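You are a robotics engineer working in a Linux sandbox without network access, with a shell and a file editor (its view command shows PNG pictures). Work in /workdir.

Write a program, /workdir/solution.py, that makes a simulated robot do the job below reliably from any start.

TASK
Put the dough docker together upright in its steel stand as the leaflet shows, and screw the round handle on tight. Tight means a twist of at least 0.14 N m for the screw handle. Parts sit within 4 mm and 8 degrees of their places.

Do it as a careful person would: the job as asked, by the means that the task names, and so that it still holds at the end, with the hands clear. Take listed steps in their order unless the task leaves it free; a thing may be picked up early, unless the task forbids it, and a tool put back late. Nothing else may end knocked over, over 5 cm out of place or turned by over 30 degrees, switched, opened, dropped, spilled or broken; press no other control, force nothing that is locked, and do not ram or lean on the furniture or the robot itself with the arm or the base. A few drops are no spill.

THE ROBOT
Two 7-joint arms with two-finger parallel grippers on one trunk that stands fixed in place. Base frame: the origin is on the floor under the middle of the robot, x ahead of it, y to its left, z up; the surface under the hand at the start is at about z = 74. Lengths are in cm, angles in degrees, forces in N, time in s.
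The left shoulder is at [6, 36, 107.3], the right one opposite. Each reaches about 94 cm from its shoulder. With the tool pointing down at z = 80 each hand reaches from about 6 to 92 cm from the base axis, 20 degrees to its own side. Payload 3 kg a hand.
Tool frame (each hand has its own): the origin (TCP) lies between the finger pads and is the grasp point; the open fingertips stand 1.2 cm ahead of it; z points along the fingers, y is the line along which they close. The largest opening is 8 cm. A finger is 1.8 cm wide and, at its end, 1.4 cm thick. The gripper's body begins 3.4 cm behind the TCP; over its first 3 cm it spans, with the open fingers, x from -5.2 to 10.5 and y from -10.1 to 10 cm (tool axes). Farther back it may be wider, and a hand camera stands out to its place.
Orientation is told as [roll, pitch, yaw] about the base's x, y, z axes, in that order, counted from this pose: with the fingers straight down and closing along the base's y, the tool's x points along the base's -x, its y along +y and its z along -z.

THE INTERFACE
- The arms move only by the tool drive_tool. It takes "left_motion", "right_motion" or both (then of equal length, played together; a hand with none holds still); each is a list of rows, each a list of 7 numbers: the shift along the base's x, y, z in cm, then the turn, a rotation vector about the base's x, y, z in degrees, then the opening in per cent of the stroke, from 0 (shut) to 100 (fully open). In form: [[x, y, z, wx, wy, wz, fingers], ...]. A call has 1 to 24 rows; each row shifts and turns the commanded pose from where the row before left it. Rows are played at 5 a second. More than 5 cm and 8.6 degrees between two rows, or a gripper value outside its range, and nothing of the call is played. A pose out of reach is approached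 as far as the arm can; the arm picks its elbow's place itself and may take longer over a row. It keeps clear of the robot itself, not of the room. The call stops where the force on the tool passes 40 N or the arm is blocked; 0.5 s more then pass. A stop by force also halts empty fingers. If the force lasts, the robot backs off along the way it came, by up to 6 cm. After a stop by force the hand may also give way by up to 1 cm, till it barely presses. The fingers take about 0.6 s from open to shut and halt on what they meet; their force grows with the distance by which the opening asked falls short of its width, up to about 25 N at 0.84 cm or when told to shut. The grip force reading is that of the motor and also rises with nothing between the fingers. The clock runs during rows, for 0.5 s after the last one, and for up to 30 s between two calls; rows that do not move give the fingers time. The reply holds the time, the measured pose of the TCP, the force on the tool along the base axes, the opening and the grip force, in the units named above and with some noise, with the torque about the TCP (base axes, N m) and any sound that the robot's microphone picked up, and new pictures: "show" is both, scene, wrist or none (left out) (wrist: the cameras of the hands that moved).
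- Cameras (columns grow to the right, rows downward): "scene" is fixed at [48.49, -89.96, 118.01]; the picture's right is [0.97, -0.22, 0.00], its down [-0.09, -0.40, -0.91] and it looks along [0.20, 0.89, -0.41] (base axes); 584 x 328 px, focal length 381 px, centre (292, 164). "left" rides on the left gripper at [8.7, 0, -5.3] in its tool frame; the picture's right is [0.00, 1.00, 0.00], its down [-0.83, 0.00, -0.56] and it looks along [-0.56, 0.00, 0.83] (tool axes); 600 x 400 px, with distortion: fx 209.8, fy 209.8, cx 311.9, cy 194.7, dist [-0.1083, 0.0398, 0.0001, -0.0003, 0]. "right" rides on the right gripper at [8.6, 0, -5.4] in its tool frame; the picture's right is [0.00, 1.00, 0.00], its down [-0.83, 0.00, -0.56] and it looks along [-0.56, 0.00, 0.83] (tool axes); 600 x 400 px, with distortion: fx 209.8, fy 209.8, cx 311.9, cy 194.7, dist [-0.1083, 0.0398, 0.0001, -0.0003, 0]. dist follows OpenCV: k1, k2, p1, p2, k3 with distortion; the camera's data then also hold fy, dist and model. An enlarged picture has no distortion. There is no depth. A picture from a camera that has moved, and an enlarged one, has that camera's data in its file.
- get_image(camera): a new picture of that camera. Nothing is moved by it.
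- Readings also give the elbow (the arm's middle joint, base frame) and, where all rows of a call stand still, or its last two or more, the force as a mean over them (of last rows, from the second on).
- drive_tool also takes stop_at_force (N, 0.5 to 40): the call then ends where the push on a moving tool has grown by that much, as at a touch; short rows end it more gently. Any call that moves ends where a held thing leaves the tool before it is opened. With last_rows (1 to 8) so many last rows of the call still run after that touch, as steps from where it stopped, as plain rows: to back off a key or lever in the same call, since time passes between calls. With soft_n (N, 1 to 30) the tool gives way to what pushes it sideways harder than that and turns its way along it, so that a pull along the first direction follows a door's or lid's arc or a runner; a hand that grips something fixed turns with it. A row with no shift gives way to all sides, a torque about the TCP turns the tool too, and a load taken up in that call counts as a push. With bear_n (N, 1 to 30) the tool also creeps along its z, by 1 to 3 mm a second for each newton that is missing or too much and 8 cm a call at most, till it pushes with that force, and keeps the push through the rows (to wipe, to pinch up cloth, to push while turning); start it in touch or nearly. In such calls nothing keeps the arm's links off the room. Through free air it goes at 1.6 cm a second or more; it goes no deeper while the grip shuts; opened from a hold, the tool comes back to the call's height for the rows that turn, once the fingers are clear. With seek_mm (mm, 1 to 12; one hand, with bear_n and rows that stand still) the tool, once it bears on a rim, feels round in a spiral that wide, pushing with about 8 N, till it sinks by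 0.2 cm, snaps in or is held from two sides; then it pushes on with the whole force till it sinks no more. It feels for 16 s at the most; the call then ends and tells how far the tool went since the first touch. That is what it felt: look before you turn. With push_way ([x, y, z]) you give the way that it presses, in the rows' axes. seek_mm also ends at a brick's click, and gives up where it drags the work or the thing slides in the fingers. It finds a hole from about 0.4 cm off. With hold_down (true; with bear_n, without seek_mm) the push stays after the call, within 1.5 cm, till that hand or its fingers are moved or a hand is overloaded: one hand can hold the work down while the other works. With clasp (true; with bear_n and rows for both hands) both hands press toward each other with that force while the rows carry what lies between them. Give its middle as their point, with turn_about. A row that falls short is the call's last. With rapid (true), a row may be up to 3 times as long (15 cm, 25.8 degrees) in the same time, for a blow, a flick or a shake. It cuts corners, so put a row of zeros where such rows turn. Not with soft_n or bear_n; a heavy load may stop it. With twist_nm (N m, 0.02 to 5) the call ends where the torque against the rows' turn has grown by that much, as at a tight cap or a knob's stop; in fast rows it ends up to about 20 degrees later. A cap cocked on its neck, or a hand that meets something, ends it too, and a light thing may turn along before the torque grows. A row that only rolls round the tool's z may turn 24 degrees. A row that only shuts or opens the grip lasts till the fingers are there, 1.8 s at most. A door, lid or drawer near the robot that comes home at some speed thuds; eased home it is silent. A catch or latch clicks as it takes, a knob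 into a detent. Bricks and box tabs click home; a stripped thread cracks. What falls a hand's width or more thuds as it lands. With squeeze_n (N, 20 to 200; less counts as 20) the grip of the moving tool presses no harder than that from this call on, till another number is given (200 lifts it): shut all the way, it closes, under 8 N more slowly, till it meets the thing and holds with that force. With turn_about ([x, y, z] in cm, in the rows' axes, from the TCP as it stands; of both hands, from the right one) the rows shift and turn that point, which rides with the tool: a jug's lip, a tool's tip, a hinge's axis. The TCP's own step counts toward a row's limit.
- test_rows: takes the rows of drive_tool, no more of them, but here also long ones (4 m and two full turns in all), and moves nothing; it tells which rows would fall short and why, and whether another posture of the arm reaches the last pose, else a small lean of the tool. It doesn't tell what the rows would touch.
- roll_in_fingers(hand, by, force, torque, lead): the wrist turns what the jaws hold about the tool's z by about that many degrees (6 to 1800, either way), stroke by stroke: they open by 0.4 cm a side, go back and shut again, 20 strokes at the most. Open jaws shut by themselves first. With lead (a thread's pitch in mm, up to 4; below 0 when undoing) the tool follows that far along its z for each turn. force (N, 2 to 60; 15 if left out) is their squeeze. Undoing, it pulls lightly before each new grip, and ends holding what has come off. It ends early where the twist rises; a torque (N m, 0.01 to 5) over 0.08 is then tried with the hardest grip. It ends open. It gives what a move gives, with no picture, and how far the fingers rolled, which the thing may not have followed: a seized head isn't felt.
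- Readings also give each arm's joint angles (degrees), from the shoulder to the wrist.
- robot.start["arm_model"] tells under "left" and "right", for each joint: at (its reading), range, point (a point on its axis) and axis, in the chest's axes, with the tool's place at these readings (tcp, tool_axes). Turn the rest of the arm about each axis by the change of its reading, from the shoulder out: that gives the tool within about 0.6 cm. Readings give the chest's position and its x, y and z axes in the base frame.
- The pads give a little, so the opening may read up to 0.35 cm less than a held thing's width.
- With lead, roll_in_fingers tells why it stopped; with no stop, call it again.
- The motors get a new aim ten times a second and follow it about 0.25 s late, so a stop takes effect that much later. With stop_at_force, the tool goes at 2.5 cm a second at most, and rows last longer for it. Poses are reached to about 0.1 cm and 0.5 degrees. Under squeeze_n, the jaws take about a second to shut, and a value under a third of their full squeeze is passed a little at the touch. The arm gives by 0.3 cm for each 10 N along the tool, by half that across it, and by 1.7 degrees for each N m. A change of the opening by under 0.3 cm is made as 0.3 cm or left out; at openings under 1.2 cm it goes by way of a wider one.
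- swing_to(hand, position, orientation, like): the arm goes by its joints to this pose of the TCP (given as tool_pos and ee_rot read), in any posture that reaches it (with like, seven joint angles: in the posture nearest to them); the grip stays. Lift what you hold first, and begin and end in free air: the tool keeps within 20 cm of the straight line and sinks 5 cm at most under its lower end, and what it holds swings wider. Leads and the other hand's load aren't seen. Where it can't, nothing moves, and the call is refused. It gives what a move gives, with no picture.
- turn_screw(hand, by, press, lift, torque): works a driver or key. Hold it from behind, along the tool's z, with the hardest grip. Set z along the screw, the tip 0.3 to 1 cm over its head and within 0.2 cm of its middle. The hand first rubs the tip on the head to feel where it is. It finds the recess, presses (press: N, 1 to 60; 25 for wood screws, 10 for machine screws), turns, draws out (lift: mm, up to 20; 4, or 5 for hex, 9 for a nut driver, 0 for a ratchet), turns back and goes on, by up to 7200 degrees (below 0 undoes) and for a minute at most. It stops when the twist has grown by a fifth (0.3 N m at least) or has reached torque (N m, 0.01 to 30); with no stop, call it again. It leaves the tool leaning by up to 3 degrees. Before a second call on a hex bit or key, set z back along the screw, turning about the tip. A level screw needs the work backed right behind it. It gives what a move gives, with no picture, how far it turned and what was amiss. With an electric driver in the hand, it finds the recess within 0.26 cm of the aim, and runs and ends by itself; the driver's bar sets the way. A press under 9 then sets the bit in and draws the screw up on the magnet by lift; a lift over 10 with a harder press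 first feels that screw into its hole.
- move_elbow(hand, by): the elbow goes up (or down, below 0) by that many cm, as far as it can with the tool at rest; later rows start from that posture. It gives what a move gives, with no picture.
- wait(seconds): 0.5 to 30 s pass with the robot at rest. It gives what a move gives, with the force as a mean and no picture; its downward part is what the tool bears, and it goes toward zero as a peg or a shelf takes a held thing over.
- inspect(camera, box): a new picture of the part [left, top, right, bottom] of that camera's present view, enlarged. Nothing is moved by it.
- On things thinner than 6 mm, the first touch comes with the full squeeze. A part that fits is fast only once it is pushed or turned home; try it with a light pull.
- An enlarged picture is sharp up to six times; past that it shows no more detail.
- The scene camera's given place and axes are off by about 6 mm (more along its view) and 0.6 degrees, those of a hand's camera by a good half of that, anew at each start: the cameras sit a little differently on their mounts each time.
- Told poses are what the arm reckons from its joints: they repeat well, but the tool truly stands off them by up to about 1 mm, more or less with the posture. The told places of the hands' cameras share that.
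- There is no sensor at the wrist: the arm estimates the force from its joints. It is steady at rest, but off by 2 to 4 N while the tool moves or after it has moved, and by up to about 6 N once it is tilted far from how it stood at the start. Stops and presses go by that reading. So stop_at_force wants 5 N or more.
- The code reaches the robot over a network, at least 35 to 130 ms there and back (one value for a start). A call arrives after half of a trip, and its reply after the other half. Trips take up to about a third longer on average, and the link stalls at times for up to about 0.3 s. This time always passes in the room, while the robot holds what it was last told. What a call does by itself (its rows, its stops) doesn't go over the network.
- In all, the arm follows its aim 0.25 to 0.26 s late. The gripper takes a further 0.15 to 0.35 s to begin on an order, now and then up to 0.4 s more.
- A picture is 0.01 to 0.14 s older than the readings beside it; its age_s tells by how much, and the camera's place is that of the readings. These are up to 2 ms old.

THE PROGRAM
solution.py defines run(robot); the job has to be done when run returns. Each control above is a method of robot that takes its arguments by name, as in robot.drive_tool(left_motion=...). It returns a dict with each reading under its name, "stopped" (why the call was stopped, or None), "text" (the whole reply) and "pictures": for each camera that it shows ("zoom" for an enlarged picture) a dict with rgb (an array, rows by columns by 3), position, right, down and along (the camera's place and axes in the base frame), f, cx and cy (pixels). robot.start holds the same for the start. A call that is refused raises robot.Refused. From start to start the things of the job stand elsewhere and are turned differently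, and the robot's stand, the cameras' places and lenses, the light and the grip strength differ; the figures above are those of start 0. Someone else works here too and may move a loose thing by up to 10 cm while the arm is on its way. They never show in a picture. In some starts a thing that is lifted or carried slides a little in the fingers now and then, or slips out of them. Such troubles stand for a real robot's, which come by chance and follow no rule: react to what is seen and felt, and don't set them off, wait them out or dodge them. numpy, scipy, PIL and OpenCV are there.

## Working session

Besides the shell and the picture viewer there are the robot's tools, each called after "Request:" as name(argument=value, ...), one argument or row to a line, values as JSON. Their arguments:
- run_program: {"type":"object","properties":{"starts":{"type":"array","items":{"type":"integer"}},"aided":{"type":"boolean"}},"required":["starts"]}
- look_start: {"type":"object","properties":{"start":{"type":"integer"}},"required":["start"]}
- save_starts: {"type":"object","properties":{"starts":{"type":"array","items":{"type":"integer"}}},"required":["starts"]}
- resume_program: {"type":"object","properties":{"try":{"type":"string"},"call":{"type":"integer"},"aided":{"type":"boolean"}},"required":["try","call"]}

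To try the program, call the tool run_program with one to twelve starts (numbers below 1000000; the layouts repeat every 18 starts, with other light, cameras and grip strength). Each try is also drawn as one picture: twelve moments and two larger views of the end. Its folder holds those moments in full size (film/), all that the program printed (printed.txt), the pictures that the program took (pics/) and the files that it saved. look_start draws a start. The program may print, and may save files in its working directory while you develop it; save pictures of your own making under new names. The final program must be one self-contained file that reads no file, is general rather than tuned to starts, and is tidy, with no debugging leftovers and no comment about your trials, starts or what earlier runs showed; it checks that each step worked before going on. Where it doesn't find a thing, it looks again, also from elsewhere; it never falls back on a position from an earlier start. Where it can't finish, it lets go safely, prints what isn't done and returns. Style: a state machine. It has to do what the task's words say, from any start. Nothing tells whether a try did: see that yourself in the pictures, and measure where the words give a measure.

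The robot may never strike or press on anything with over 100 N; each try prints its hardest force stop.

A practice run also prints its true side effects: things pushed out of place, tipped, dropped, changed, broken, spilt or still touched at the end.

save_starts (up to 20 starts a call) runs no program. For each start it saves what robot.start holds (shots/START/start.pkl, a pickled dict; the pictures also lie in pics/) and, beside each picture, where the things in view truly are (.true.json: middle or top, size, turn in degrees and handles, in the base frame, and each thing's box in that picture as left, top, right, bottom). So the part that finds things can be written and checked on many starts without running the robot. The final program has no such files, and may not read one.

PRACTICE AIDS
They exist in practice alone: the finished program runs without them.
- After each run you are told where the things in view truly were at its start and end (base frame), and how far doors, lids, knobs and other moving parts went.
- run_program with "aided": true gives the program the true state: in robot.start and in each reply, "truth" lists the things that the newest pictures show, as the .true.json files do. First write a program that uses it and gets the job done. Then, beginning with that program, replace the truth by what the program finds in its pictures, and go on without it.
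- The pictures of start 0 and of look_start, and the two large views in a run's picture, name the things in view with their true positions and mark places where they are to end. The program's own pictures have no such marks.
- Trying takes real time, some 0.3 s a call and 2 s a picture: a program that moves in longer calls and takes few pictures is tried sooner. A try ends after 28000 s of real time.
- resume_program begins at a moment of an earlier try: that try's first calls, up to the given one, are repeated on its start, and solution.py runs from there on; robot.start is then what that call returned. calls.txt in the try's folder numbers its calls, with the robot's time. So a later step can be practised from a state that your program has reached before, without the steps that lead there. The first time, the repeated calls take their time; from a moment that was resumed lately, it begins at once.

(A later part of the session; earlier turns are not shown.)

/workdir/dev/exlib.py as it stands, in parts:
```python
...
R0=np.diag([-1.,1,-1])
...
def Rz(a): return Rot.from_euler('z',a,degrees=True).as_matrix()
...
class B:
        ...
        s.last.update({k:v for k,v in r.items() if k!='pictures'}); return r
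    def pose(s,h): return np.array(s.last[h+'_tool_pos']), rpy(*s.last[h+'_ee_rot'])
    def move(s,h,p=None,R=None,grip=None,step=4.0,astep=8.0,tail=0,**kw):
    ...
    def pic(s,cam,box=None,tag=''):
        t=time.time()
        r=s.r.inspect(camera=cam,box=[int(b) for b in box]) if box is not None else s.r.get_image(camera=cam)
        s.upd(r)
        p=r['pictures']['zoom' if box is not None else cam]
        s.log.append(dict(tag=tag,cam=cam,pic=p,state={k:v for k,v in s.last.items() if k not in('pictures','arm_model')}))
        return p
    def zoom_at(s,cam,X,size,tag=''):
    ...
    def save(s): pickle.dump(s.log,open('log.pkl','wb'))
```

```bash
cd /workdir; cat > dev/show.py <<'EOF'
import sys,pickle,numpy as np
from PIL import Image,ImageDraw
run=sys.argv[1]; cols=int(sys.argv[2]); sc=float(sys.argv[3]); idx=[int(a) for a in sys.argv[4:]]
L=pickle.load(open(f'/workdir/runs/{run}/log.pkl','rb'))
if not idx: idx=range(len(L))
w,h=int(600*sc),int(400*sc)
M=Image.new('RGB',(cols*w,((len(idx)+cols-1)//cols)*h))
for k,i in enumerate(idx):
    im=Image.fromarray(L[i]['pic']['rgb']); im=im.resize((int(im.width*sc),int(im.height*sc))); ImageDraw.Draw(im).text((3,3),f"{i} {L[i]['tag']}",fill=(255,255,0))
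    M.paste(im,((k%cols)*w,(k//cols)*h))
M.save('/tmp/m.png')
EOF
cat runs/005_start4/log.txt | sed 's/aerr \[[^]]*\]//' | cut -c1-220; python3 dev/show.py 005_start4 4 0.7
```

```text
move left to [ 45.  34. 102.] err [-0.04  0.06  0.02]  F [-1.7, 3.2, -0.4] gap 8.0 gf 0.0 stop None t 1.4
move right to [ 66.5 -22.  104. ] err [ 0.05 -0.02 -0.08]  F [-0.8, 0.1, 0.5] gap 4.0 gf 0.1 stop None t 2.8
move right to [ 70.5 -22.   99. ] err [ 0.01 -0.04  0.08]  F [0.5, -0.4, 0.7] gap 4.0 gf 0.0 stop None t 4.0
move right to [ 70.5 -22.   91.9] err [0.04 0.01 0.04]  F [0.3, 1.6, 1.4] gap 4.0 gf 0.1 stop None t 7.7
move right to [ 70.5 -22.   91.9] err [0.05 0.01 0.04]  F [0.4, 1.5, 1.3] gap 0.96 gf 36.3 stop None t 9.7
move right to [ 70.5 -22.   98. ] err [-0.03 -0.01 -0.06]  F [-0.3, -0.1, -2.0] gap 0.96 gf 35.6 stop None t 11.3
[{'name': 'docker axle', 'centre': [70.4, -22.0, 91.1], 'size': [2.6, 2.6, 19.6], 'yaw': -90.0, 'tilt': 0, 'foot_top_z': [81.2, 100.9]}]
move right to [64.5 -3.5 98. ] err [ 0.01 -0.05 -0.03]  F [-0.4, -0.7, -1.2] gap 0.96 gf 35.7 stop None t 14.8
[{'name': 'docker axle', 'centre': [64.5, -3.5, 91.1], 'size': [2.6, 2.6, 19.6], 'yaw': -90.0, 'tilt': 0, 'foot_top_z': [81.2, 100.9]}]
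   TEXT ["stopped in row 15 (right hand): the force on the tool changed by as much as was asked; the commanded pose now lies on the row's line, as far along as the tool got"]
move right to [64.5 -3.5 89. ] err [0.01 0.05 2.74]  F [-0.1, -0.3, 1.5] gap 0.96 gf 36.7 stop stopped in row 15 (right hand): the force on the tool changed by as much as was asked; the commanded pose now lies on the row
[{'name': 'docker axle', 'centre': [64.5, -3.4, 84.8], 'size': [2.6, 2.6, 19.6], 'yaw': -90.0, 'tilt': 0, 'foot_top_z': [75.0, 94.7]}]
move right to [64.51 -3.45 91.74] err [ 0.    0.   -0.01]  F [-0.2, -0.2, 1.5] gap 3.96 gf 0.1 stop None t 20.6
move right to [ 64.5  -3.5 100. ] err [-0.04 -0.09 -0.07]  F [-0.1, 0.5, 1.0] gap 3.96 gf 0.1 stop None t 21.8
{'name': 'docker axle', 'centre': [64.5, -3.5, 84.8], 'size': [2.6, 2.6, 19.6], 'yaw': -90.0, 'tilt': 0, 'foot_top_z': [75.0, 94.6]}
move right to [ 45.5 -31.7 100. ] err [ 0.    0.   -0.08]  F [-0.6, 0.9, 0.0] gap 6.76 gf 0.2 stop None t 24.5
move right to [ 45.5 -31.7  79. ] err [-0.01  0.   -0.04]  F [0.0, 0.4, 0.6] gap 6.76 gf 0.0 stop None t 26.3
move right to [ 45.5  -31.7   75.35] err [ 0.    0.02 -0.07]  F [-0.1, 0.7, 0.9] gap 6.76 gf 0.0 stop None t 28.5
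move right to [ 45.5  -31.7   75.35] err [ 0.    0.   -0.05]  F [-0.2, 0.7, 0.7] gap 4.97 gf 36.0 stop None t 30.5
move right to [ 45.5 -31.7  99. ] err [ 0.11  0.   -0.04]  F [0.5, 0.3, -0.6] gap 4.97 gf 36.6 stop None t 33.1
move right to [64.5 -3.5 97.1] err [ 0.02  0.   -0.04]  F [0.4, 0.7, 0.8] gap 4.97 gf 35.7 stop None t 36.2
move right to [64.5 -3.5 91.8] err [ 0.06 -0.03 -0.02]  F [-1.1, -0.1, 1.7] gap 4.97 gf 35.9 stop None t 39.1
move right to [64.5 -3.5 91.8] err [ 0.06 -0.03 -0.02]  F [-1.1, -0.1, 1.9] gap 6.77 gf 0.1 stop None t 41.1
move right to [ 64.5  -3.5 100. ] err [ 0.05 -0.04  0.  ]  F [-0.7, 1.3, 0.4] gap 6.77 gf 0.0 stop None t 42.4
[([66.5, -37.2, 75.7], -178.0, 0), ([64.5, -3.5, 83.1], 164.0, 0)] [64.5, -3.5, 84.8]
move right to [ 55. -30. 100.] err [-0.04 -0.01  0.  ]  F [-0.4, 0.1, 0.7] gap 6.77 gf 0.0 stop None t 44.8
move left to [ 48.3  27.  100. ] err [ 0.    0.   -0.09]  F [-2.1, 3.1, -0.9] gap 7.1 gf 0.0 stop None t 46.5
move left to [48.3 27.  79. ] err [-0.04  0.02  0.03]  F [-0.5, 3.4, 1.7] gap 7.1 gf 0.1 stop None t 48.3
move left to [48.3  27.   75.35] err [ 0.02 -0.01 -0.05]  F [-0.5, -0.1, -1.4] gap 7.1 gf 0.1 stop None t 50.5
move left to [48.3  27.   75.35] err [ 0.01  0.   -0.06]  F [-0.6, -0.2, -1.3] gap 5.41 gf 36.0 stop None t 52.5
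move left to [48.3 27.  99. ] err [-0.04  0.04  0.03]  F [0.6, 2.9, -1.1] gap 5.41 gf 35.8 stop None t 54.3
move left to [64.5 -3.5 97.1] err [ 0.01  0.03 -0.05]  F [-0.7, 2.6, 0.8] gap 5.41 gf 35.4 stop None t 57.2
move left to [64.5 -3.5 91.8] err [ 0.02  0.01 -0.03]  F [-1.5, 1.2, 1.9] gap 5.41 gf 36.0 stop None t 60.2
move left to [64.5 -3.5 91.8] err [ 0.01  0.02 -0.05]  F [-1.2, 1.7, 1.8] gap 7.1 gf 0.0 stop None t 62.0
move left to [ 64.5  -3.5 100. ] err [-0.03 -0.01 -0.02]  F [-0.4, 1.5, -0.7] gap 7.1 gf 0.1 stop None t 63.2
[([57.5, 16.1, 75.9], -81.0, 0), ([64.4, -3.5, 84.3], 89.0, 0), ([74.0, 16.4, 75.9], 159.0, 0), ([63.1, 30.4, 75.9], -37.0, 0)] [64.5, -3.5, 84.8]
move left to [ 55.  30. 100.] err [-0.06  0.    0.04]  F [-0.2, 2.0, 0.4] gap 7.1 gf 0.1 stop None t 65.9
move right to [ 58.5 -22.8 100. ] err [-0.04 -0.09  0.  ]  F [0.5, 0.4, -0.1] gap 3.77 gf 0.1 stop None t 68.0
move right to [ 58.5 -22.8  80.2] err [ 0.01 -0.04 -0.02]  F [-0.1, 0.6, 0.6] gap 3.77 gf 0.1 stop None t 70.3
move right to [ 58.5  -22.8   76.55] err [-0.04 -0.03  0.04]  F [-0.6, 0.4, 1.1] gap 3.77 gf 0.1 stop None t 72.5
move right to [ 58.5  -22.8   76.55] err [-0.04 -0.04  0.04]  F [-0.5, 0.4, 1.0] gap 2.03 gf 36.6 stop None t 74.5
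move right to [ 58.5 -22.8  99. ] err [-0.11  0.01 -0.03]  F [0.0, -0.2, -0.4] gap 2.02 gf 36.1 stop None t 76.3
move right to [64.5 -3.5 97.1] err [-0.07 -0.01 -0.04]  F [-0.1, -0.6, -0.3] gap 2.03 gf 36.3 stop None t 78.7
move right to [64.5 -3.5 91.8] err [-0.08  0.   -0.07]  F [-0.4, 0.6, 0.6] gap 2.03 gf 36.3 stop None t 81.6
move right to [64.5 -3.5 91.8] err [-0.07  0.   -0.05]  F [-0.2, 0.6, 0.6] gap 3.83 gf 0.1 stop None t 83.7
move right to [ 64.5  -3.5 100. ] err [-0.1   0.02 -0.04]  F [-0.1, 0.2, -0.3] gap 3.83 gf 0.1 stop None t 84.9
[([65.4, -21.0, 75.7], 59.0, 0), ([64.5, -3.5, 85.5], 105.0, 0), ([74.0, -35.5, 75.7], -21.0, 0)] [64.5, -3.5, 84.8]
move right to [ 55. -30. 100.] err [-0.01  0.04 -0.02]  F [-2.3, 0.7, -1.0] gap 3.83 gf 0.0 stop None t 88.1
```

View /tmp/m.png

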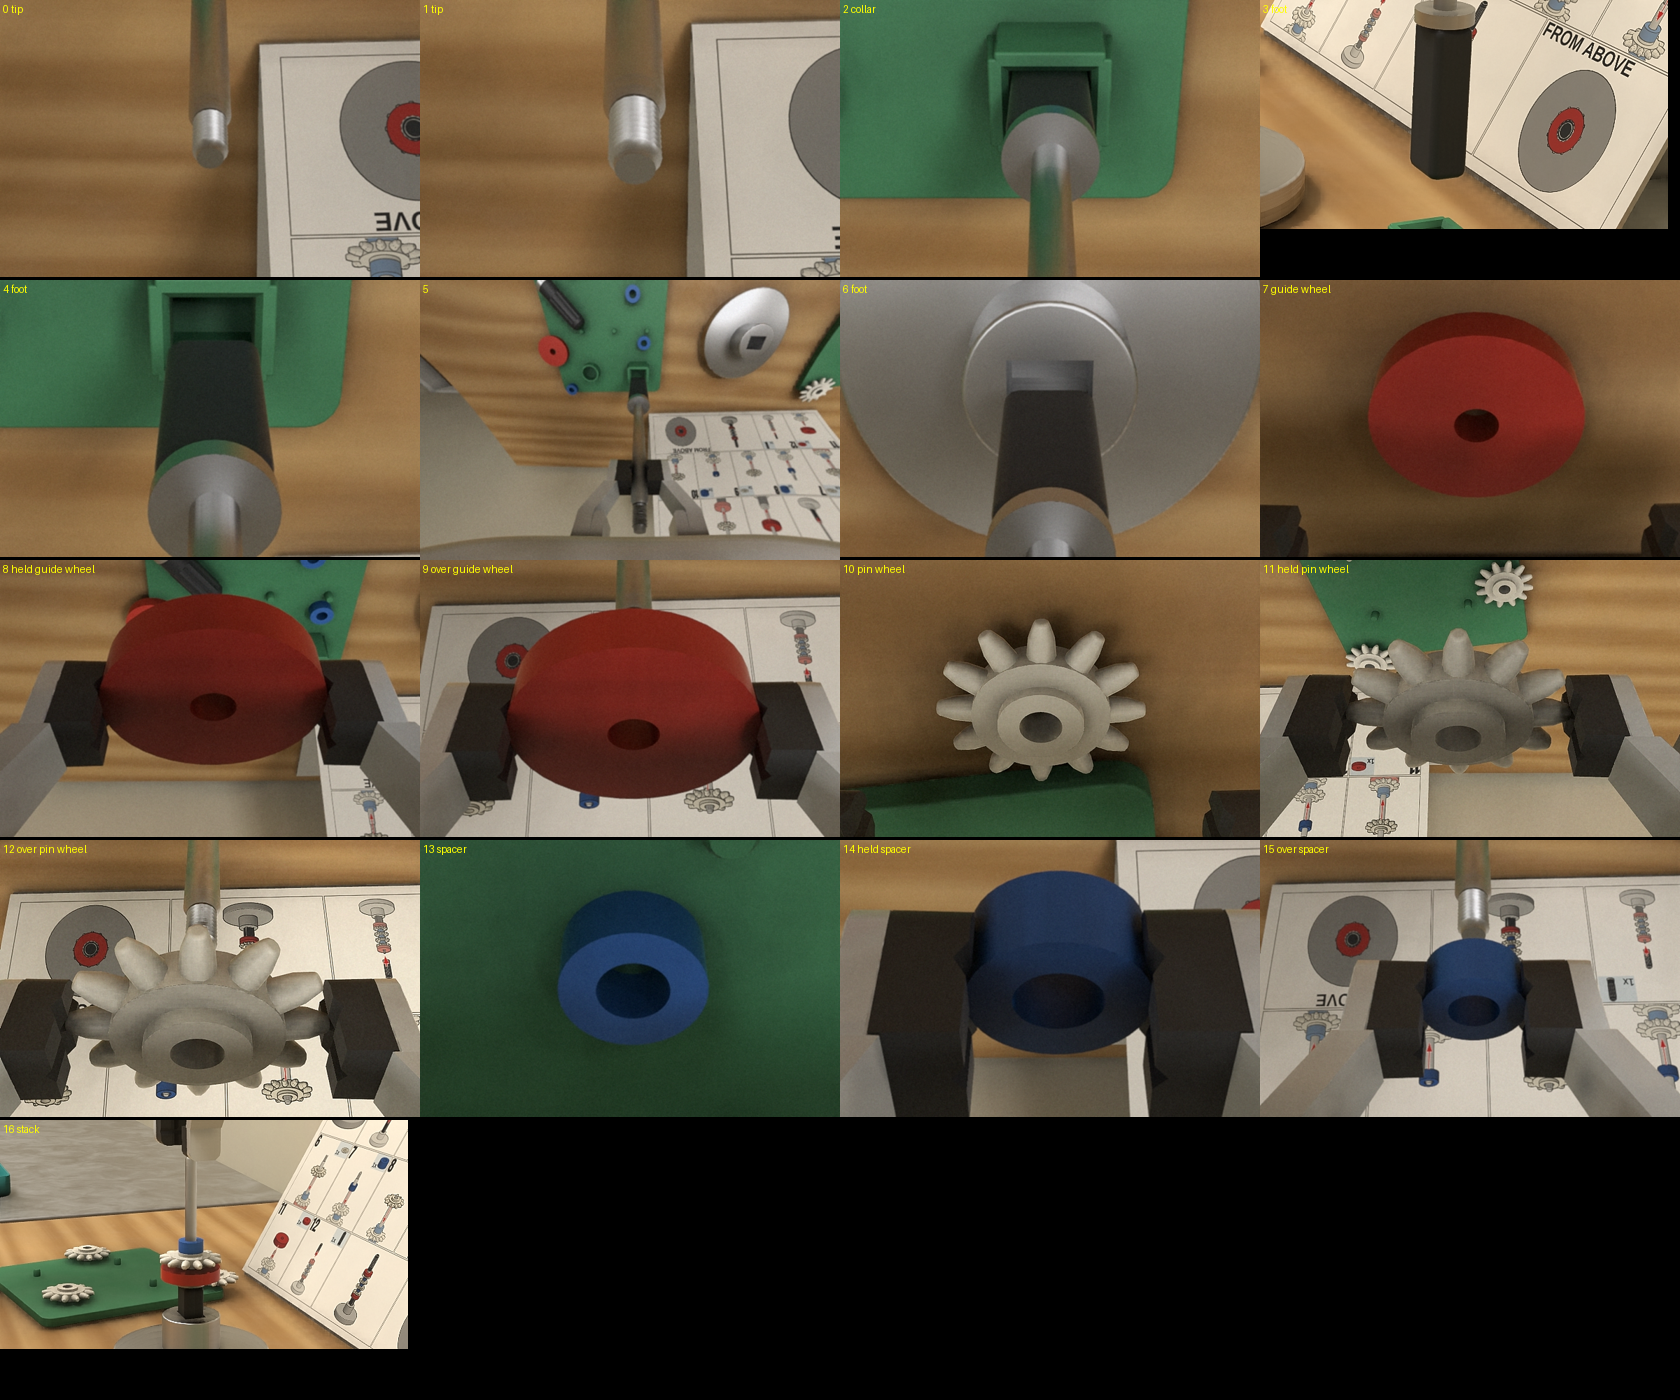

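```bash
cd /workdir
cat dev/exlib.py > solution.py; cat >> solution.py <<'EOF'
def truth(b,name):
    return [t for t in b.r.start['truth'] if t['name']==name]
def run(robot):
    b=B(robot); h='right'
    S=np.array(truth(b,'docker stand')[0]['centre']); A=np.array(truth(b,'docker axle')[0]['centre']); H=np.array(truth(b,'screw handle')[0]['centre'])
    b.move('left',[45,34,102],R0)
    for yaw in (0,90,-90):
        b.move(h,[42,-25,90],Rz(yaw/2)@R0)
        b.move(h,[42,-25,90],Rz(yaw)@R0)
        b.zoom_at('scene',[42,-25,104],36,'hand'); b.zoom_at('scene',[42,-25,95],18,'hand')
    b.move(h,[45,-25,100],R0)
    for x,y in ((58,-38),(58,-18),(72,-18),(72,-38),(64,-28)):
        b.move(h,[x,y,99],R0,tail=1); b.pic(h,None,'wide'); b.zoom_at(h,[63.5,-27.5,75],26,'board'); b.zoom_at(h,H,9,'handle'); b.zoom_at(h,A-[0,0,6],10,'holder')
    b.move(h,[64,-2,99],R0,tail=1); b.pic(h,None,'wide'); b.zoom_at(h,S,18,'stand'); b.zoom_at(h,[83,-14,78],10,'above')
    b.move(h,[50,-10,99],R0,tail=1); b.pic(h,None,'wide'); b.zoom_at(h,S,18,'stand')
    b.move(h,[45,-35,100],R0)
    h='left'
    for x,y in ((56,30),(56,10),(70,10),(70,30)):
        b.move(h,[x,y,99],R0,tail=1); b.pic(h,None,'wide'); b.zoom_at(h,[62.6,22,75],26,'board')
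    b.move(h,[45,35,100],R0)
    b.zoom_at('scene',[90,2,87],36,'leaflet')
    b.save()
EOF
python3 - <<'EOF'
import pickle,json,numpy as np,cv2
np.set_printoptions(precision=2,suppress=True,linewidth=200)
for s in range(0,18):
    d=pickle.load(open(f'/workdir/shots/{s}/start.pkl','rb'))
    out=[]
    for c in('left','right'):
        p=d['pictures'][c]; im=cv2.GaussianBlur(p['rgb'].astype(np.float32),(0,0),1)+4
        F=np.dstack([np.log(im[...,0]/im[...,1]),np.log(im[...,2]/im[...,1]),im.mean(2)])
        K=np.array([[p['f'],0,p['cx']],[0,p['f'],p['cy']],[0,0,1]]);A=np.array([p['right'],p['down'],p['along']])
        wood=np.median(F[20:120,200:400].reshape(-1,3),0); fg=np.median(F[335:350,155:170].reshape(-1,3),0)
        o=f'{s} {c[0]} wood{wood} fing{fg}'
        for t in json.load(open(f'/workdir/shots/{s}/pics/000_{c}.true.json'))['things']:
            nm={'left':('pin wheel','pin wheel board'),'right':('guide wheel','screw handle')}[c]
            if t['name'] in nm and ' '+t['name'][-7:]+'[' not in o:
                X=np.array(t['centre'])+({'pin wheel':[0,1.2,.4],'guide wheel':[0,1.5,.5],'screw handle':[0,0,0],'pin wheel board':[0,0,0]}[t['name']])
                u=cv2.projectPoints((A@(X-p['position']))[None],np.zeros(3),np.zeros(3),K,np.array(p['dist']))[0].ravel().round().astype(int)
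                if 0<u[0]<600 and 0<u[1]<400: o+=f" {t['name'][-7:]}{F[u[1],u[0]]}"
        if s%2==0 or s==13: print(o)
EOF
```

```text
0 l wood[  0.28  -0.44 100.67] fing[ 0.1  -0.15 97.49] n wheel[  0.07  -0.14 130.85] l board[-0.35 -0.39 44.9 ]
0 r wood[  0.28  -0.41 129.3 ] fing[ 0.13 -0.19 80.1 ] e wheel[  0.92  -0.12 105.27]  handle[ 0.08 -0.08 44.15]
2 l wood[  0.26  -0.41 122.43] fing[ 0.14 -0.23 92.06] n wheel[  0.06  -0.14 145.4 ] l board[-0.5  -0.39 76.76]
2 r wood[ -0.44  -0.34 100.75] fing[ 0.1  -0.17 96.27] e wheel[ 1.1 -0.2 96.5]  handle[ 0.02 -0.05 49.33]
4 l wood[  0.25  -0.41 124.41] fing[ 0.09 -0.19 75.78] n wheel[  0.07  -0.15 127.14] l board[-0.49 -0.39 78.5 ]
4 r wood[  0.23  -0.37 124.33] fing[ 0.08 -0.14 86.88] e wheel[ 1.06 -0.22 67.78]  handle[ 0.02 -0.02 47.56]
6 l wood[  0.3   -0.45 112.15] fing[ 0.15 -0.24 81.29] n wheel[  0.09  -0.16 123.77] l board[-0.46 -0.43 60.78]
6 r wood[  0.27  -0.42 146.46] fing[ 0.13 -0.21 92.53] e wheel[  1.11  -0.21 105.57]  handle[ 0.05 -0.11 42.18]
8 l wood[  0.23  -0.39 133.11] fing[  0.1   -0.18 115.66] n wheel[  0.04  -0.12 160.65] l board[-0.51 -0.39 77.2 ]
8 r wood[  0.21  -0.33 141.28] fing[  0.07  -0.15 104.86] e wheel[  1.04  -0.17 113.25]  handle[ 0.02 -0.01 61.03]
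10 l wood[  0.23  -0.33 115.87] fing[ 0.07 -0.14 79.94] n wheel[  0.02  -0.04 170.35] l board[-0.52 -0.33 71.79]
10 r wood[  0.22  -0.31 112.48] fing[ 0.07 -0.11 88.77] e wheel[  0.94  -0.08 106.14]  handle[ 0.   -0.01 51.73]
12 l wood[  0.19  -0.35 175.19] fing[  0.08  -0.2  126.13] n wheel[ -0.    -0.06 251.61] l board[ -0.56  -0.37 133.53]
12 r wood[  0.26  -0.41 171.8 ] fing[  0.11  -0.17 138.81] e wheel[  0.89  -0.29 117.  ]  handle[ 0.05 -0.09 60.29]
13 l wood[  0.28  -0.4  162.75] fing[  0.14  -0.21 107.93] n wheel[  0.09  -0.16 159.68] l board[-0.46 -0.4  88.97]
13 r wood[  0.26  -0.39 131.82] fing[ 0.19 -0.23 98.09] e wheel[  1.08  -0.19 106.49]  handle[ 0.07 -0.05 57.8 ]
14 l wood[  0.24  -0.43 145.53] fing[  0.11  -0.23 119.43] n wheel[  0.05  -0.14 202.98] l board[-0.48 -0.44 84.02]
14 r wood[  0.25  -0.43 127.54] fing[  0.1   -0.23 107.39] e wheel[  0.99  -0.24 112.87]  handle[ 0.04 -0.13 49.63]
16 l wood[  0.28  -0.45 130.21] fing[ 0.09 -0.2  92.27] n wheel[  0.09  -0.16 147.82] l board[-0.47 -0.42 82.  ]
16 r wood[  0.24  -0.43 144.46] fing[ 0.1  -0.21 91.91] e wheel[  0.7   -0.17 109.29]  handle[ 0.03 -0.12 47.58]
```

Request:
run_program(
  starts=[4],
  aided=true,
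)

```text
start 4: the program ran to its end; ended at 46 s after 61 calls; force stops 0; side effects: none; picture: runs/006_start4/film.png
truly, at the start (base frame, cm): docker axle middle [70.5, -22.0, 85.0], turned -90.0 degrees; guide wheel middle [66.5, -37.2, 75.7], turned -178.0 degrees; pin wheel middle [57.5, 16.1, 75.9], turned -81.0 degrees; spacer middle [65.4, -21.0, 75.7], turned 59.0 degrees; pin wheel middle [48.3, 27.0, 74.7], turned 89.0 degrees; spacer middle [58.5, -22.8, 75.7], turned 105.0 degrees; pin wheel middle [74.0, 16.4, 75.9], turned 159.0 degrees; spacer middle [74.0, -35.5, 75.7], turned -21.0 degrees; pin wheel middle [63.1, 30.4, 75.9], turned -37.0 degrees; guide wheel middle [45.5, -31.7, 74.5], turned 164.0 degrees; screw handle middle [59.8, -33.3, 76.4], turned 36.0 degrees; pin wheel board middle [62.6, 22.0, 75.0], turned -81.0 degrees; docker stand middle [64.5, -3.5, 76.6], turned -90.0 degrees; axle board middle [63.5, -27.5, 76.1], turned -90.0 degrees; docker leaflet middle [90.0, 1.8, 87.3], turned -88.0 degrees
truly, at the end (base frame, cm): docker axle middle [70.5, -22.0, 85.0], turned -90.0 degrees; guide wheel middle [66.5, -37.2, 75.7], turned -178.0 degrees; pin wheel middle [57.5, 16.1, 75.9], turned -81.0 degrees; spacer middle [65.4, -21.0, 75.7], turned 59.0 degrees; pin wheel middle [48.3, 27.0, 74.7], turned 89.0 degrees; spacer middle [58.5, -22.8, 75.7], turned 105.0 degrees; pin wheel middle [74.0, 16.4, 75.9], turned 159.0 degrees; spacer middle [74.0, -35.5, 75.7], turned -21.0 degrees; pin wheel middle [63.1, 30.4, 75.9], turned -37.0 degrees; guide wheel middle [45.5, -31.7, 74.5], turned 164.0 degrees; screw handle middle [59.8, -33.3, 76.4], turned 36.0 degrees; axle board middle [63.5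, -27.5, 76.1], turned -90.0 degrees; pin wheel board middle [62.6, 22.0, 75.0], turned -81.0 degrees; docker stand middle [64.5, -3.5, 76.6], turned -90.0 degrees
```

```bash
cd /workdir; python3 dev/show.py 006_start4 3 1 0 1 3 4 5 39 28 23 24
```

```text
(no output)
```

View /tmp/m.png

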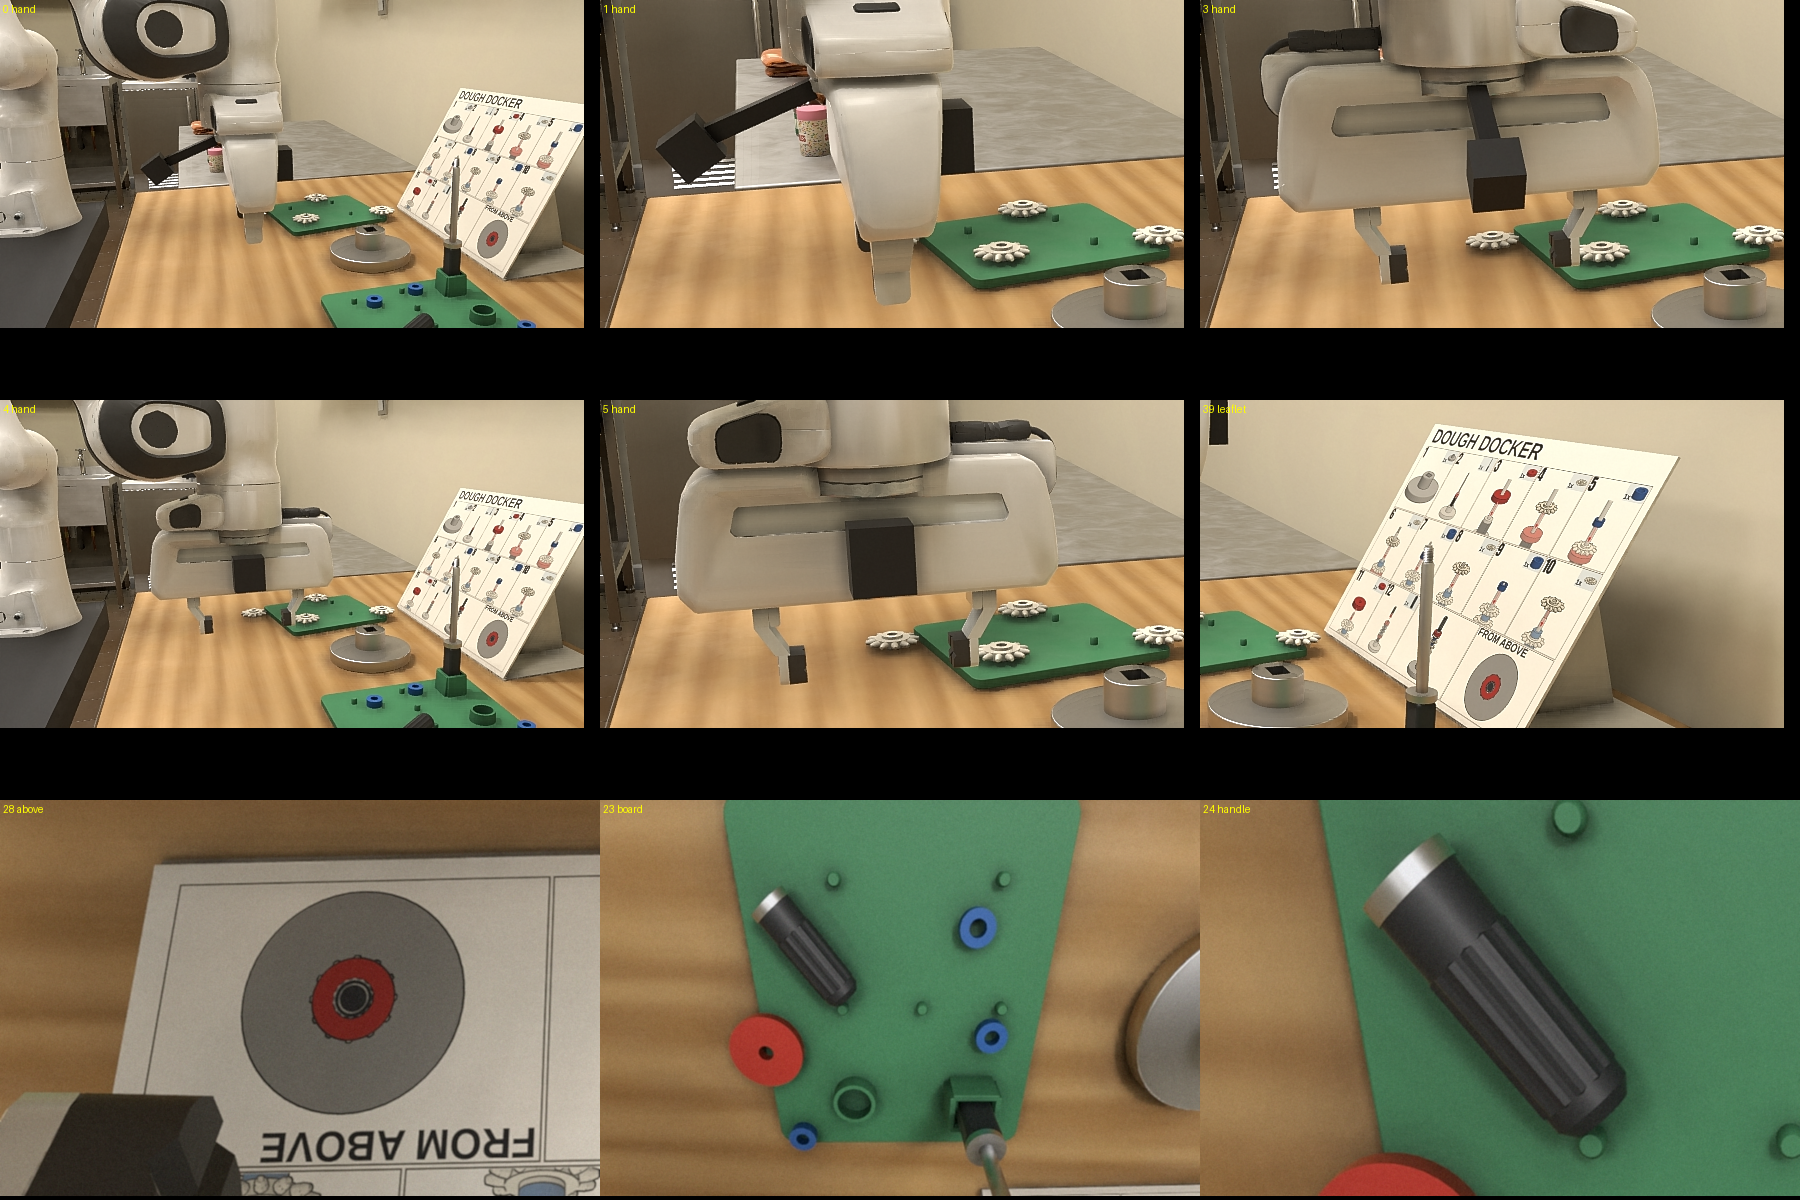

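```bash
cd /workdir; cat > dev/p0_base.py <<'EOF'
"""Put the dough docker together in its stand and screw the handle on.

Lengths are in cm and angles in degrees. A "frame" is a 4x4 matrix; a "pose" is
[x, y, z, roll, pitch, yaw] of a tool, with the yaw counted on past a half turn.
"""
import itertools

import cv2
import numpy as np
from scipy import ndimage
from scipy.spatial.transform import Rotation

# ---------------------------------------------------------------- geometry

X, Y, Z = np.eye(3)
TOOL_DOWN = np.diag([-1.0, 1.0, -1.0])


def unit(v):
    return v / np.maximum(np.linalg.norm(v, axis=-1, keepdims=True), 1e-9)


def turn(vector):
    """Rotation matrix of a rotation vector."""
    return Rotation.from_rotvec(vector, degrees=True).as_matrix()


def turn_vector(matrix):
    return Rotation.from_matrix(matrix).as_rotvec(degrees=True)


def turn_onto(a, b):
    """The least rotation that takes direction a to direction b."""
    axis = np.cross(a, b)
    return turn(unit(axis if np.linalg.norm(axis) > 1e-9 else X) * angle(a, b))


def angle(a, b):
    return np.degrees(np.arccos(np.clip(unit(a) @ unit(b), -1, 1)))


def heading(v):
    return np.degrees(np.arctan2(v[..., 1], v[..., 0]))


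def wrap(a, period=360):
    return (a + period / 2) % period - period / 2


def apart(a, b):
    """Distance of two points as seen from above."""
    return np.linalg.norm(np.asarray(a)[..., :2] - np.asarray(b)[..., :2], axis=-1)


def frame(position=(0, 0, 0), rotation=np.eye(3)):
    result = np.eye(4)
    result[:3, :3], result[:3, 3] = rotation, position
    return result


def level(position, yaw=0.0):
    return frame(position, turn(Z * yaw))


def inverse(f):
    return frame(-f[:3, :3].T @ f[:3, 3], f[:3, :3].T)


def carry(f, points):
    """Points of frame f, told in the frame that f is told in."""
    return np.asarray(points) @ f[:3, :3].T + f[:3, 3]


def tool_axes(poses):
    return Rotation.from_euler("xyz", np.asarray(poses)[..., 3:], degrees=True).as_matrix() @ TOOL_DOWN


def frame_of(pose):
    return frame(pose[:3], tool_axes(pose))


def pose_of(f):
    return np.r_[f[:3, 3], Rotation.from_matrix(f[:3, :3] @ TOOL_DOWN).as_euler("xyz", degrees=True)]


def circle(radius, z, count=48):
    a = np.arange(count) * 2 * np.pi / count
    return np.c_[radius * np.cos(a), radius * np.sin(a), np.full(count, z)]


def lathe(*profile, count=48):
    """Points on a round convex body with the given (radius, z) profile."""
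    return np.vstack([circle(r, z, count) for r, z in profile])


def block(xs, ys, zs):
    return np.array(list(itertools.product(xs, ys, zs)), float)


def rounded_block(length, width, radius, zs):
    ring = circle(radius, 0, 24) @ turn(Z * 7.5)
    ring[:, :2] += np.sign(ring[:, :2]) * [length / 2 - radius, width / 2 - radius]
    return np.vstack([ring + Z * z for z in zs])


EOF
cat > dev/p1_vision.py <<'EOF'
# ---------------------------------------------------------------- pictures

WOOD = np.array([0.26, -0.41])  # log(R/G), log(B/G) of the table top in a neutral picture


def soft(value, width):
    return np.clip(0.5 + value / (2 * width), 0, 1)


class View:
    """An undistorted picture and the frame of its camera."""

    def __init__(self, picture, tone=(*WOOD, 4.85)):
        rgb = np.ascontiguousarray(picture["rgb"])
        self.f, self.centre = picture["f"], np.array([picture["cx"], picture["cy"]])
        if picture.get("dist") is not None:
            lens = np.array([[self.f, 0, self.centre[0]], [0, self.f, self.centre[1]], [0, 0, 1]])
            rgb = cv2.undistort(rgb, lens, np.array(picture["dist"], float))
        axes = np.c_[picture["right"], picture["down"], picture["along"]]
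        self.camera = frame(picture["position"], Rotation.from_matrix(axes).as_matrix())
        self.size = np.array(rgb.shape[1::-1])
        self.logs = np.log(cv2.GaussianBlur(rgb.astype(np.float32), (0, 0), 1.0 if self.f > 400 else 0.7) + 6)
        self.tone = tone  # the wood's two colour ratios and its log brightness in this camera
        self.hidden = np.zeros(rgb.shape[:2], np.uint8)
        self.maps = {}

    def seen_from(self, f):
        """The same view, with its camera told in frame f."""
        other = object.__new__(View)
        other.__dict__.update(self.__dict__, camera=inverse(f) @ self.camera)
        return other

    def local(self, points):
        return (points - self.camera[:3, 3]) @ self.camera[:3, :3]

    def project(self, points):
        p = self.local(points)
        return p[..., :2] / np.maximum(p[..., 2:], 0.3) * self.f + self.centre

    def inside(self, pixels, margin=2):
        return np.all((pixels >= margin) & (pixels <= self.size - 1 - margin), axis=-1)

    def read(self, image, pixels):
        pixels = np.asarray(pixels, np.float32)
        flat = pixels.ndim == 2
        values = cv2.remap(image, pixels[None] if flat else pixels, None, cv2.INTER_LINEAR,
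                           borderMode=cv2.BORDER_REPLICATE)
        return values[0] if flat else values

    def paint(self, bodies, mask=None):
        """Mask of convex bodies, each given by its points."""
        mask = np.zeros_like(self.hidden) if mask is None else mask
        for body in bodies:
            hull = cv2.convexHull(np.clip(self.project(body), -2e4, 2e4).astype(np.float32))
            cv2.fillConvexPoly(mask, np.round(hull * 8).astype(np.int32), 1, shift=3)
        return mask

    def colour(self, name):
        """How well each pixel shows the named colour, from 0 to 1."""
        if name not in self.maps:
            red = self.logs[..., 0] - self.logs[..., 1] + WOOD[0] - self.tone[0]
            blue = self.logs[..., 2] - self.logs[..., 1] + WOOD[1] - self.tone[1]
            light = self.logs.mean(2) - self.tone[2]
            grey = np.minimum.reduce([soft(blue - 0.6 * red + 0.38, 0.1), soft(red + 0.2, 0.1),
                                      soft(0.13 - blue, 0.08), soft(0.3 - red, 0.08)])
            self.maps[name] = {
                "red": lambda: soft(red + 0.5 * blue - 0.33, 0.2),
                "blue": lambda: soft(blue - 0.4 * red - 0.22, 0.2),
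                "green": lambda: np.minimum(soft(-0.15 - red, 0.15), soft(-0.1 - blue, 0.1)),
                "grey": lambda: grey,
                "pale": lambda: np.minimum(grey, soft(light + 0.6, 0.2)),
                "black": lambda: np.minimum(grey, soft(-0.4 - light, 0.2)),
                "dark": lambda: soft(-0.75 - light, 0.6),
                "any": lambda: np.zeros_like(light),
            }[name]().astype(np.float32)
        return self.maps[name]

    def layers(self, name):
        """The three log colours and the named colour's map, as one image."""
        if (name, "layers") not in self.maps:
            self.maps[name, "layers"] = np.dstack([self.logs, self.colour(name)])
        return self.maps[name, "layers"]


class Shape:
    """A thing's edges: the outline of its convex bodies, and rims that are seen from one side."""

    def __init__(self, colour, bodies=(), rims=(), plain=()):
        self.colour = colour
        self.bodies = list(bodies) + list(plain)
        self.coloured = [True] * len(bodies) + [False] * len(plain)
        self.rims = list(rims)  # (line of points, direction from which it is seen, colour ends there)

    def edges(self, place, view, count=160):
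        """Points along the edges in view, their outward normals, and whether the colour ends there."""
        lines = []
        for body, coloured in zip(self.bodies, self.coloured):
            pixels = view.project(carry(place, body)).astype(np.float32)
            hull = cv2.convexHull(pixels, returnPoints=False).ravel()
            lines.append((body[np.r_[hull, hull[0]]], coloured, True))
        eye = carry(inverse(place), view.camera[:3, 3])
        lines += [(line, coloured, False) for line, side, coloured in self.rims
                  if unit(eye - line[0]) @ side > 0.12]
        starts = np.vstack([line[:-1] for line, _, _ in lines])
        ends = np.vstack([line[1:] for line, _, _ in lines])
        flags = np.vstack([np.tile(rest, (len(line) - 1, 1)) for line, *rest in lines])
        a, b = view.project(carry(place, starts)), view.project(carry(place, ends))
        lengths = np.minimum(np.linalg.norm(b - a, axis=1), 900)
        run = np.cumsum(lengths)
        marks = np.arange(1.0, run[-1], np.clip(run[-1] / count, 2, 12))
        k = np.searchsorted(run, marks)
        points = ends[k] - ((run[k] - marks) / lengths[k])[:, None] * (ends - starts)[k]
        normals = unit(b - a)[k, ::-1] * [1, -1]
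        pixels = view.project(carry(place, points))
        keep = view.inside(pixels)
        if keep.any():
            keep &= view.read(view.hidden, pixels) == 0
            if len(self.bodies) > 1:
                whole = view.paint([carry(place, body) for body in self.bodies])
                keep &= ~flags[k, 1] | (view.read(whole, np.round(pixels + 2.2 * normals)) == 0)
        return points[keep], normals[keep], flags[k, 0][keep]


def edge_strength(view, colour, pixels, normals, coloured, reach):
    """Offsets along each normal and how much an edge shows there, from 0 to 1."""
    step = max(1.0, reach / 16)
    offsets = np.arange(-reach - step, reach + step + 0.01, step)
    profile = view.read(view.layers(colour), pixels[:, None] + offsets[:, None] * normals[:, None])
    change = profile[:, 2:] - profile[:, :-2]
    contrast = np.linalg.norm(change[..., :3], axis=2)
    contrast = contrast / (contrast + 0.14)
    if colour == "any":
        return offsets[1:-1], contrast
    ending = np.clip(-change[..., 3], 0, None)
    ending = 0.45 * contrast + 0.55 * ending / (ending + 0.1)
    return offsets[1:-1], np.where(coloured[:, None], ending, contrast)


def find_edges(view, colour, pixels, normals, coloured, reach):
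    """For each pixel: how far along its normal the likeliest edge lies, and its strength."""
    offsets, strength = edge_strength(view, colour, pixels, normals, coloured, reach)
    rows = np.arange(len(pixels))
    peaks = np.zeros_like(strength)
    peaks[:, 1:-1] = strength[:, 1:-1] * (strength[:, 1:-1] >= np.maximum(strength[:, :-2], strength[:, 2:]))
    best = np.clip(np.argmax(peaks * (1 - 0.45 * (offsets / reach) ** 2), axis=1), 1, len(offsets) - 2)
    left, top, right = (strength[rows, best + i] for i in (-1, 0, 1))
    between = np.clip(0.5 * (left - right) / np.minimum(left - 2 * top + right, -1e-6), -0.5, 0.5)
    return offsets[best] + between * (offsets[1] - offsets[0]), peaks[rows, best]


def best_shift(view, shape, place, reach):
    """The shift in the picture, up to reach pixels, that lays the shape best on edges."""
    points, normals, coloured = shape.edges(place, view)
    if len(points) < 10:
        return np.zeros(2)
    span = int(reach * 1.42) + 2
    offsets, strength = edge_strength(view, shape.colour, view.project(carry(place, points)), normals, coloured, span)
    line = np.arange(-reach, reach + 0.01, max(1.0, reach / 30))
    shifts = np.stack(np.meshgrid(line, line), -1).reshape(-1, 2)
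    column = (shifts @ normals.T - offsets[0]) / (offsets[1] - offsets[0])
    votes = view.read(strength.astype(np.float32) ** 2,
                      np.dstack([column, np.broadcast_to(np.arange(len(points)), column.shape)])).mean(1)
    return shifts[np.argmax(votes * (1 - 0.1 * (shifts ** 2).sum(1) / reach ** 2))]


def fit(sights, guess, spread, reaches=(16, 10, 6, 4, 3), search=0.0, slack=1.0):
    """Lay a thing on its edges in several views; gives its frame and the share of edge that is met.

    sights: (view, shape) pairs. spread: how far the guess may be off, as three shifts and three
    turns. search: how far to look for it first. slack: scales how far the views may disagree.
    """
    place = guess.copy()
    ranges = np.array([np.linalg.norm(view.local(place[:3, 3])) for view, _ in sights])
    scales = np.array([view.f for view, _ in sights]) / ranges
    shifts = np.array([best_shift(view, shape, place, min(search * scale, 110)) if search else np.zeros(2)
                       for (view, shape), scale in zip(sights, scales)])
    loose = np.repeat(slack * scales * (0.01 + 0.0015 * ranges), 2)
    prior = 1 / np.r_[spread, loose] ** 2
    met = [0.0]
    for reach in reaches:
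        normal, gradient, met = np.diag(prior), np.zeros(len(prior)), []
        off = np.r_[place[:3, 3] - guess[:3, 3], turn_vector(place[:3, :3] @ guess[:3, :3].T), shifts.ravel()]
        for i, (view, shape) in enumerate(sights):
            points, normals, coloured = shape.edges(place, view)
            if len(points) < 10:
                met.append(0.0)
                continue
            points = carry(place, points)
            pixels = view.project(points) + shifts[i]
            miss, strength = find_edges(view, shape.colour, pixels, normals, coloured, reach)
            local = view.local(points)
            pull = np.c_[normals, -(normals * local[:, :2]).sum(1) / local[:, 2]] * (view.f / local[:, 2:])
            pull = pull @ view.camera[:3, :3].T
            rows = np.zeros((len(points), len(prior)))
            rows[:, :3] = pull
            rows[:, 3:6] = np.radians(np.cross(points - place[:3, 3], pull))
            rows[:, 6 + 2 * i:8 + 2 * i] = normals
            trust = np.clip(strength / 0.3 - 1, 0, 1)
            weight = trust / (1 + (miss / (0.4 * reach)) ** 2) * 60 / len(points)
            normal += rows.T @ (rows * weight[:, None])
            gradient += rows.T @ (weight * miss)
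            met.append(np.mean(trust * np.exp(-0.5 * (miss / 1.5) ** 2)))
        step = np.linalg.solve(normal, gradient - prior * off)
        place = frame(place[:3, 3] + step[:3], turn(step[3:6]) @ place[:3, :3])
        shifts = shifts + step[6:].reshape(-1, 2)
    discord = np.max(np.abs(shifts.ravel()) / loose)
    return place, 0.5 * (np.mean(met) + np.min(met)) / (1 + (discord / 6) ** 4)


EOF
cat > dev/tl.py <<'EOF'
import pickle,sys,os,json,time
from PIL import Image
_src=''.join(open(f'/workdir/dev/{n}').read() for n in sorted(os.listdir('/workdir/dev')) if n[0]=='p' and n[1].isdigit() and n.endswith('.py'))
exec(compile(_src,'sol','exec'))
np.set_printoptions(precision=3,suppress=True,linewidth=170)
def load(run): return pickle.load(open(f'/workdir/runs/{run}/log.pkl','rb'))
def draw(view,items,gamma=0.8):
    im=np.clip((np.exp(view.logs)-6)/255,0,1)**gamma*255; im=np.ascontiguousarray(im.astype(np.uint8))
    for shape,place in items:
        p,n,c=shape.edges(place,view,300)
        for u,cc in zip(view.project(carry(place,p)),c): cv2.circle(im,tuple(np.round(u*8).astype(int)),7,(255,255,0) if cc else (0,255,255),-1,cv2.LINE_AA,3)
    return im
def sheet(ims,cols=3,sc=1.0,name='/tmp/m.png'):
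    w,h=int(600*sc),int(400*sc); M=Image.new('RGB',(cols*w,((len(ims)+cols-1)//cols)*h))
    for k,im in enumerate(ims):
        im=Image.fromarray(im); M.paste(im.resize((int(im.width*sc),int(im.height*sc)),Image.LANCZOS),((k%cols)*w,(k//cols)*h))
    M.save(name)
def toolf(e,h=None):
    h=h or e['cam']; return frame_of(np.r_[e['state'][h+'_tool_pos'],e['state'][h+'_ee_rot']])
EOF
cat > dev/fing.py <<'EOF'
exec(open('/workdir/dev/tl.py').read())
from scipy.optimize import least_squares
cal=pickle.load(open('/workdir/dev/cal0.pkl','rb'))
data=[]
for (run,h),d in cal.items():
    L=load(run); E=[e for e in L if e['cam']==h]
    ms=[inverse(toolf(e))@View(e['pic']).camera for e in E]
    mount=frame(np.mean([m[:3,3] for m in ms],0),Rotation.from_matrix([m[:3,:3] for m in ms]).mean().as_matrix())
    for e in E:
        if e['tag'].startswith('finger'):
            v=View(e['pic']); v.camera=mount@frame(d[:3],turn(d[3:]))
            data.append((run,h,v,e['state'][h+'_finger_gap'],int(e['tag'].split()[2])))
# first guess from the closed picture of the first camera
v=[d for d in data if d[4]==0][0][2]
def hit(u,axis,val):
    r=v.camera[:3,:3]@np.r_[(np.array(u)-v.centre)/v.f,1]; c=v.camera[:3,3]; return c+r*(val-c[axis])/r[axis]
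for u in [(220,57),(209,225),(423,57),(440,225),(160,60),(138,225),(323,119)]: print(u,hit(u,0,0.88))
for u in [(228,232),(234,352),(423,232),(411,352),(324,293)]: print(u,hit(u,2,-0.55))
pickle.dump(data,open('/tmp/fing.pkl','wb'))
EOF
python3 dev/fing.py
```

```text
(220, 57) [ 0.88  -0.789  0.907]
(209, 225) [ 0.88  -0.781 -0.549]
(423, 57) [0.88  0.842 0.91 ]
(440, 225) [ 0.88   0.836 -0.547]
(160, 60) [ 0.88  -1.267  0.876]
(138, 225) [ 0.88  -1.278 -0.549]
(323, 119) [0.88  0.029 0.324]
(228, 232) [ 0.797 -0.651 -0.55 ]
(234, 352) [-0.837 -0.656 -0.55 ]
(423, 232) [ 0.799  0.722 -0.55 ]
(411, 352) [-0.836  0.73  -0.55 ]
(324, 293) [ 0.011  0.036 -0.55 ]
```

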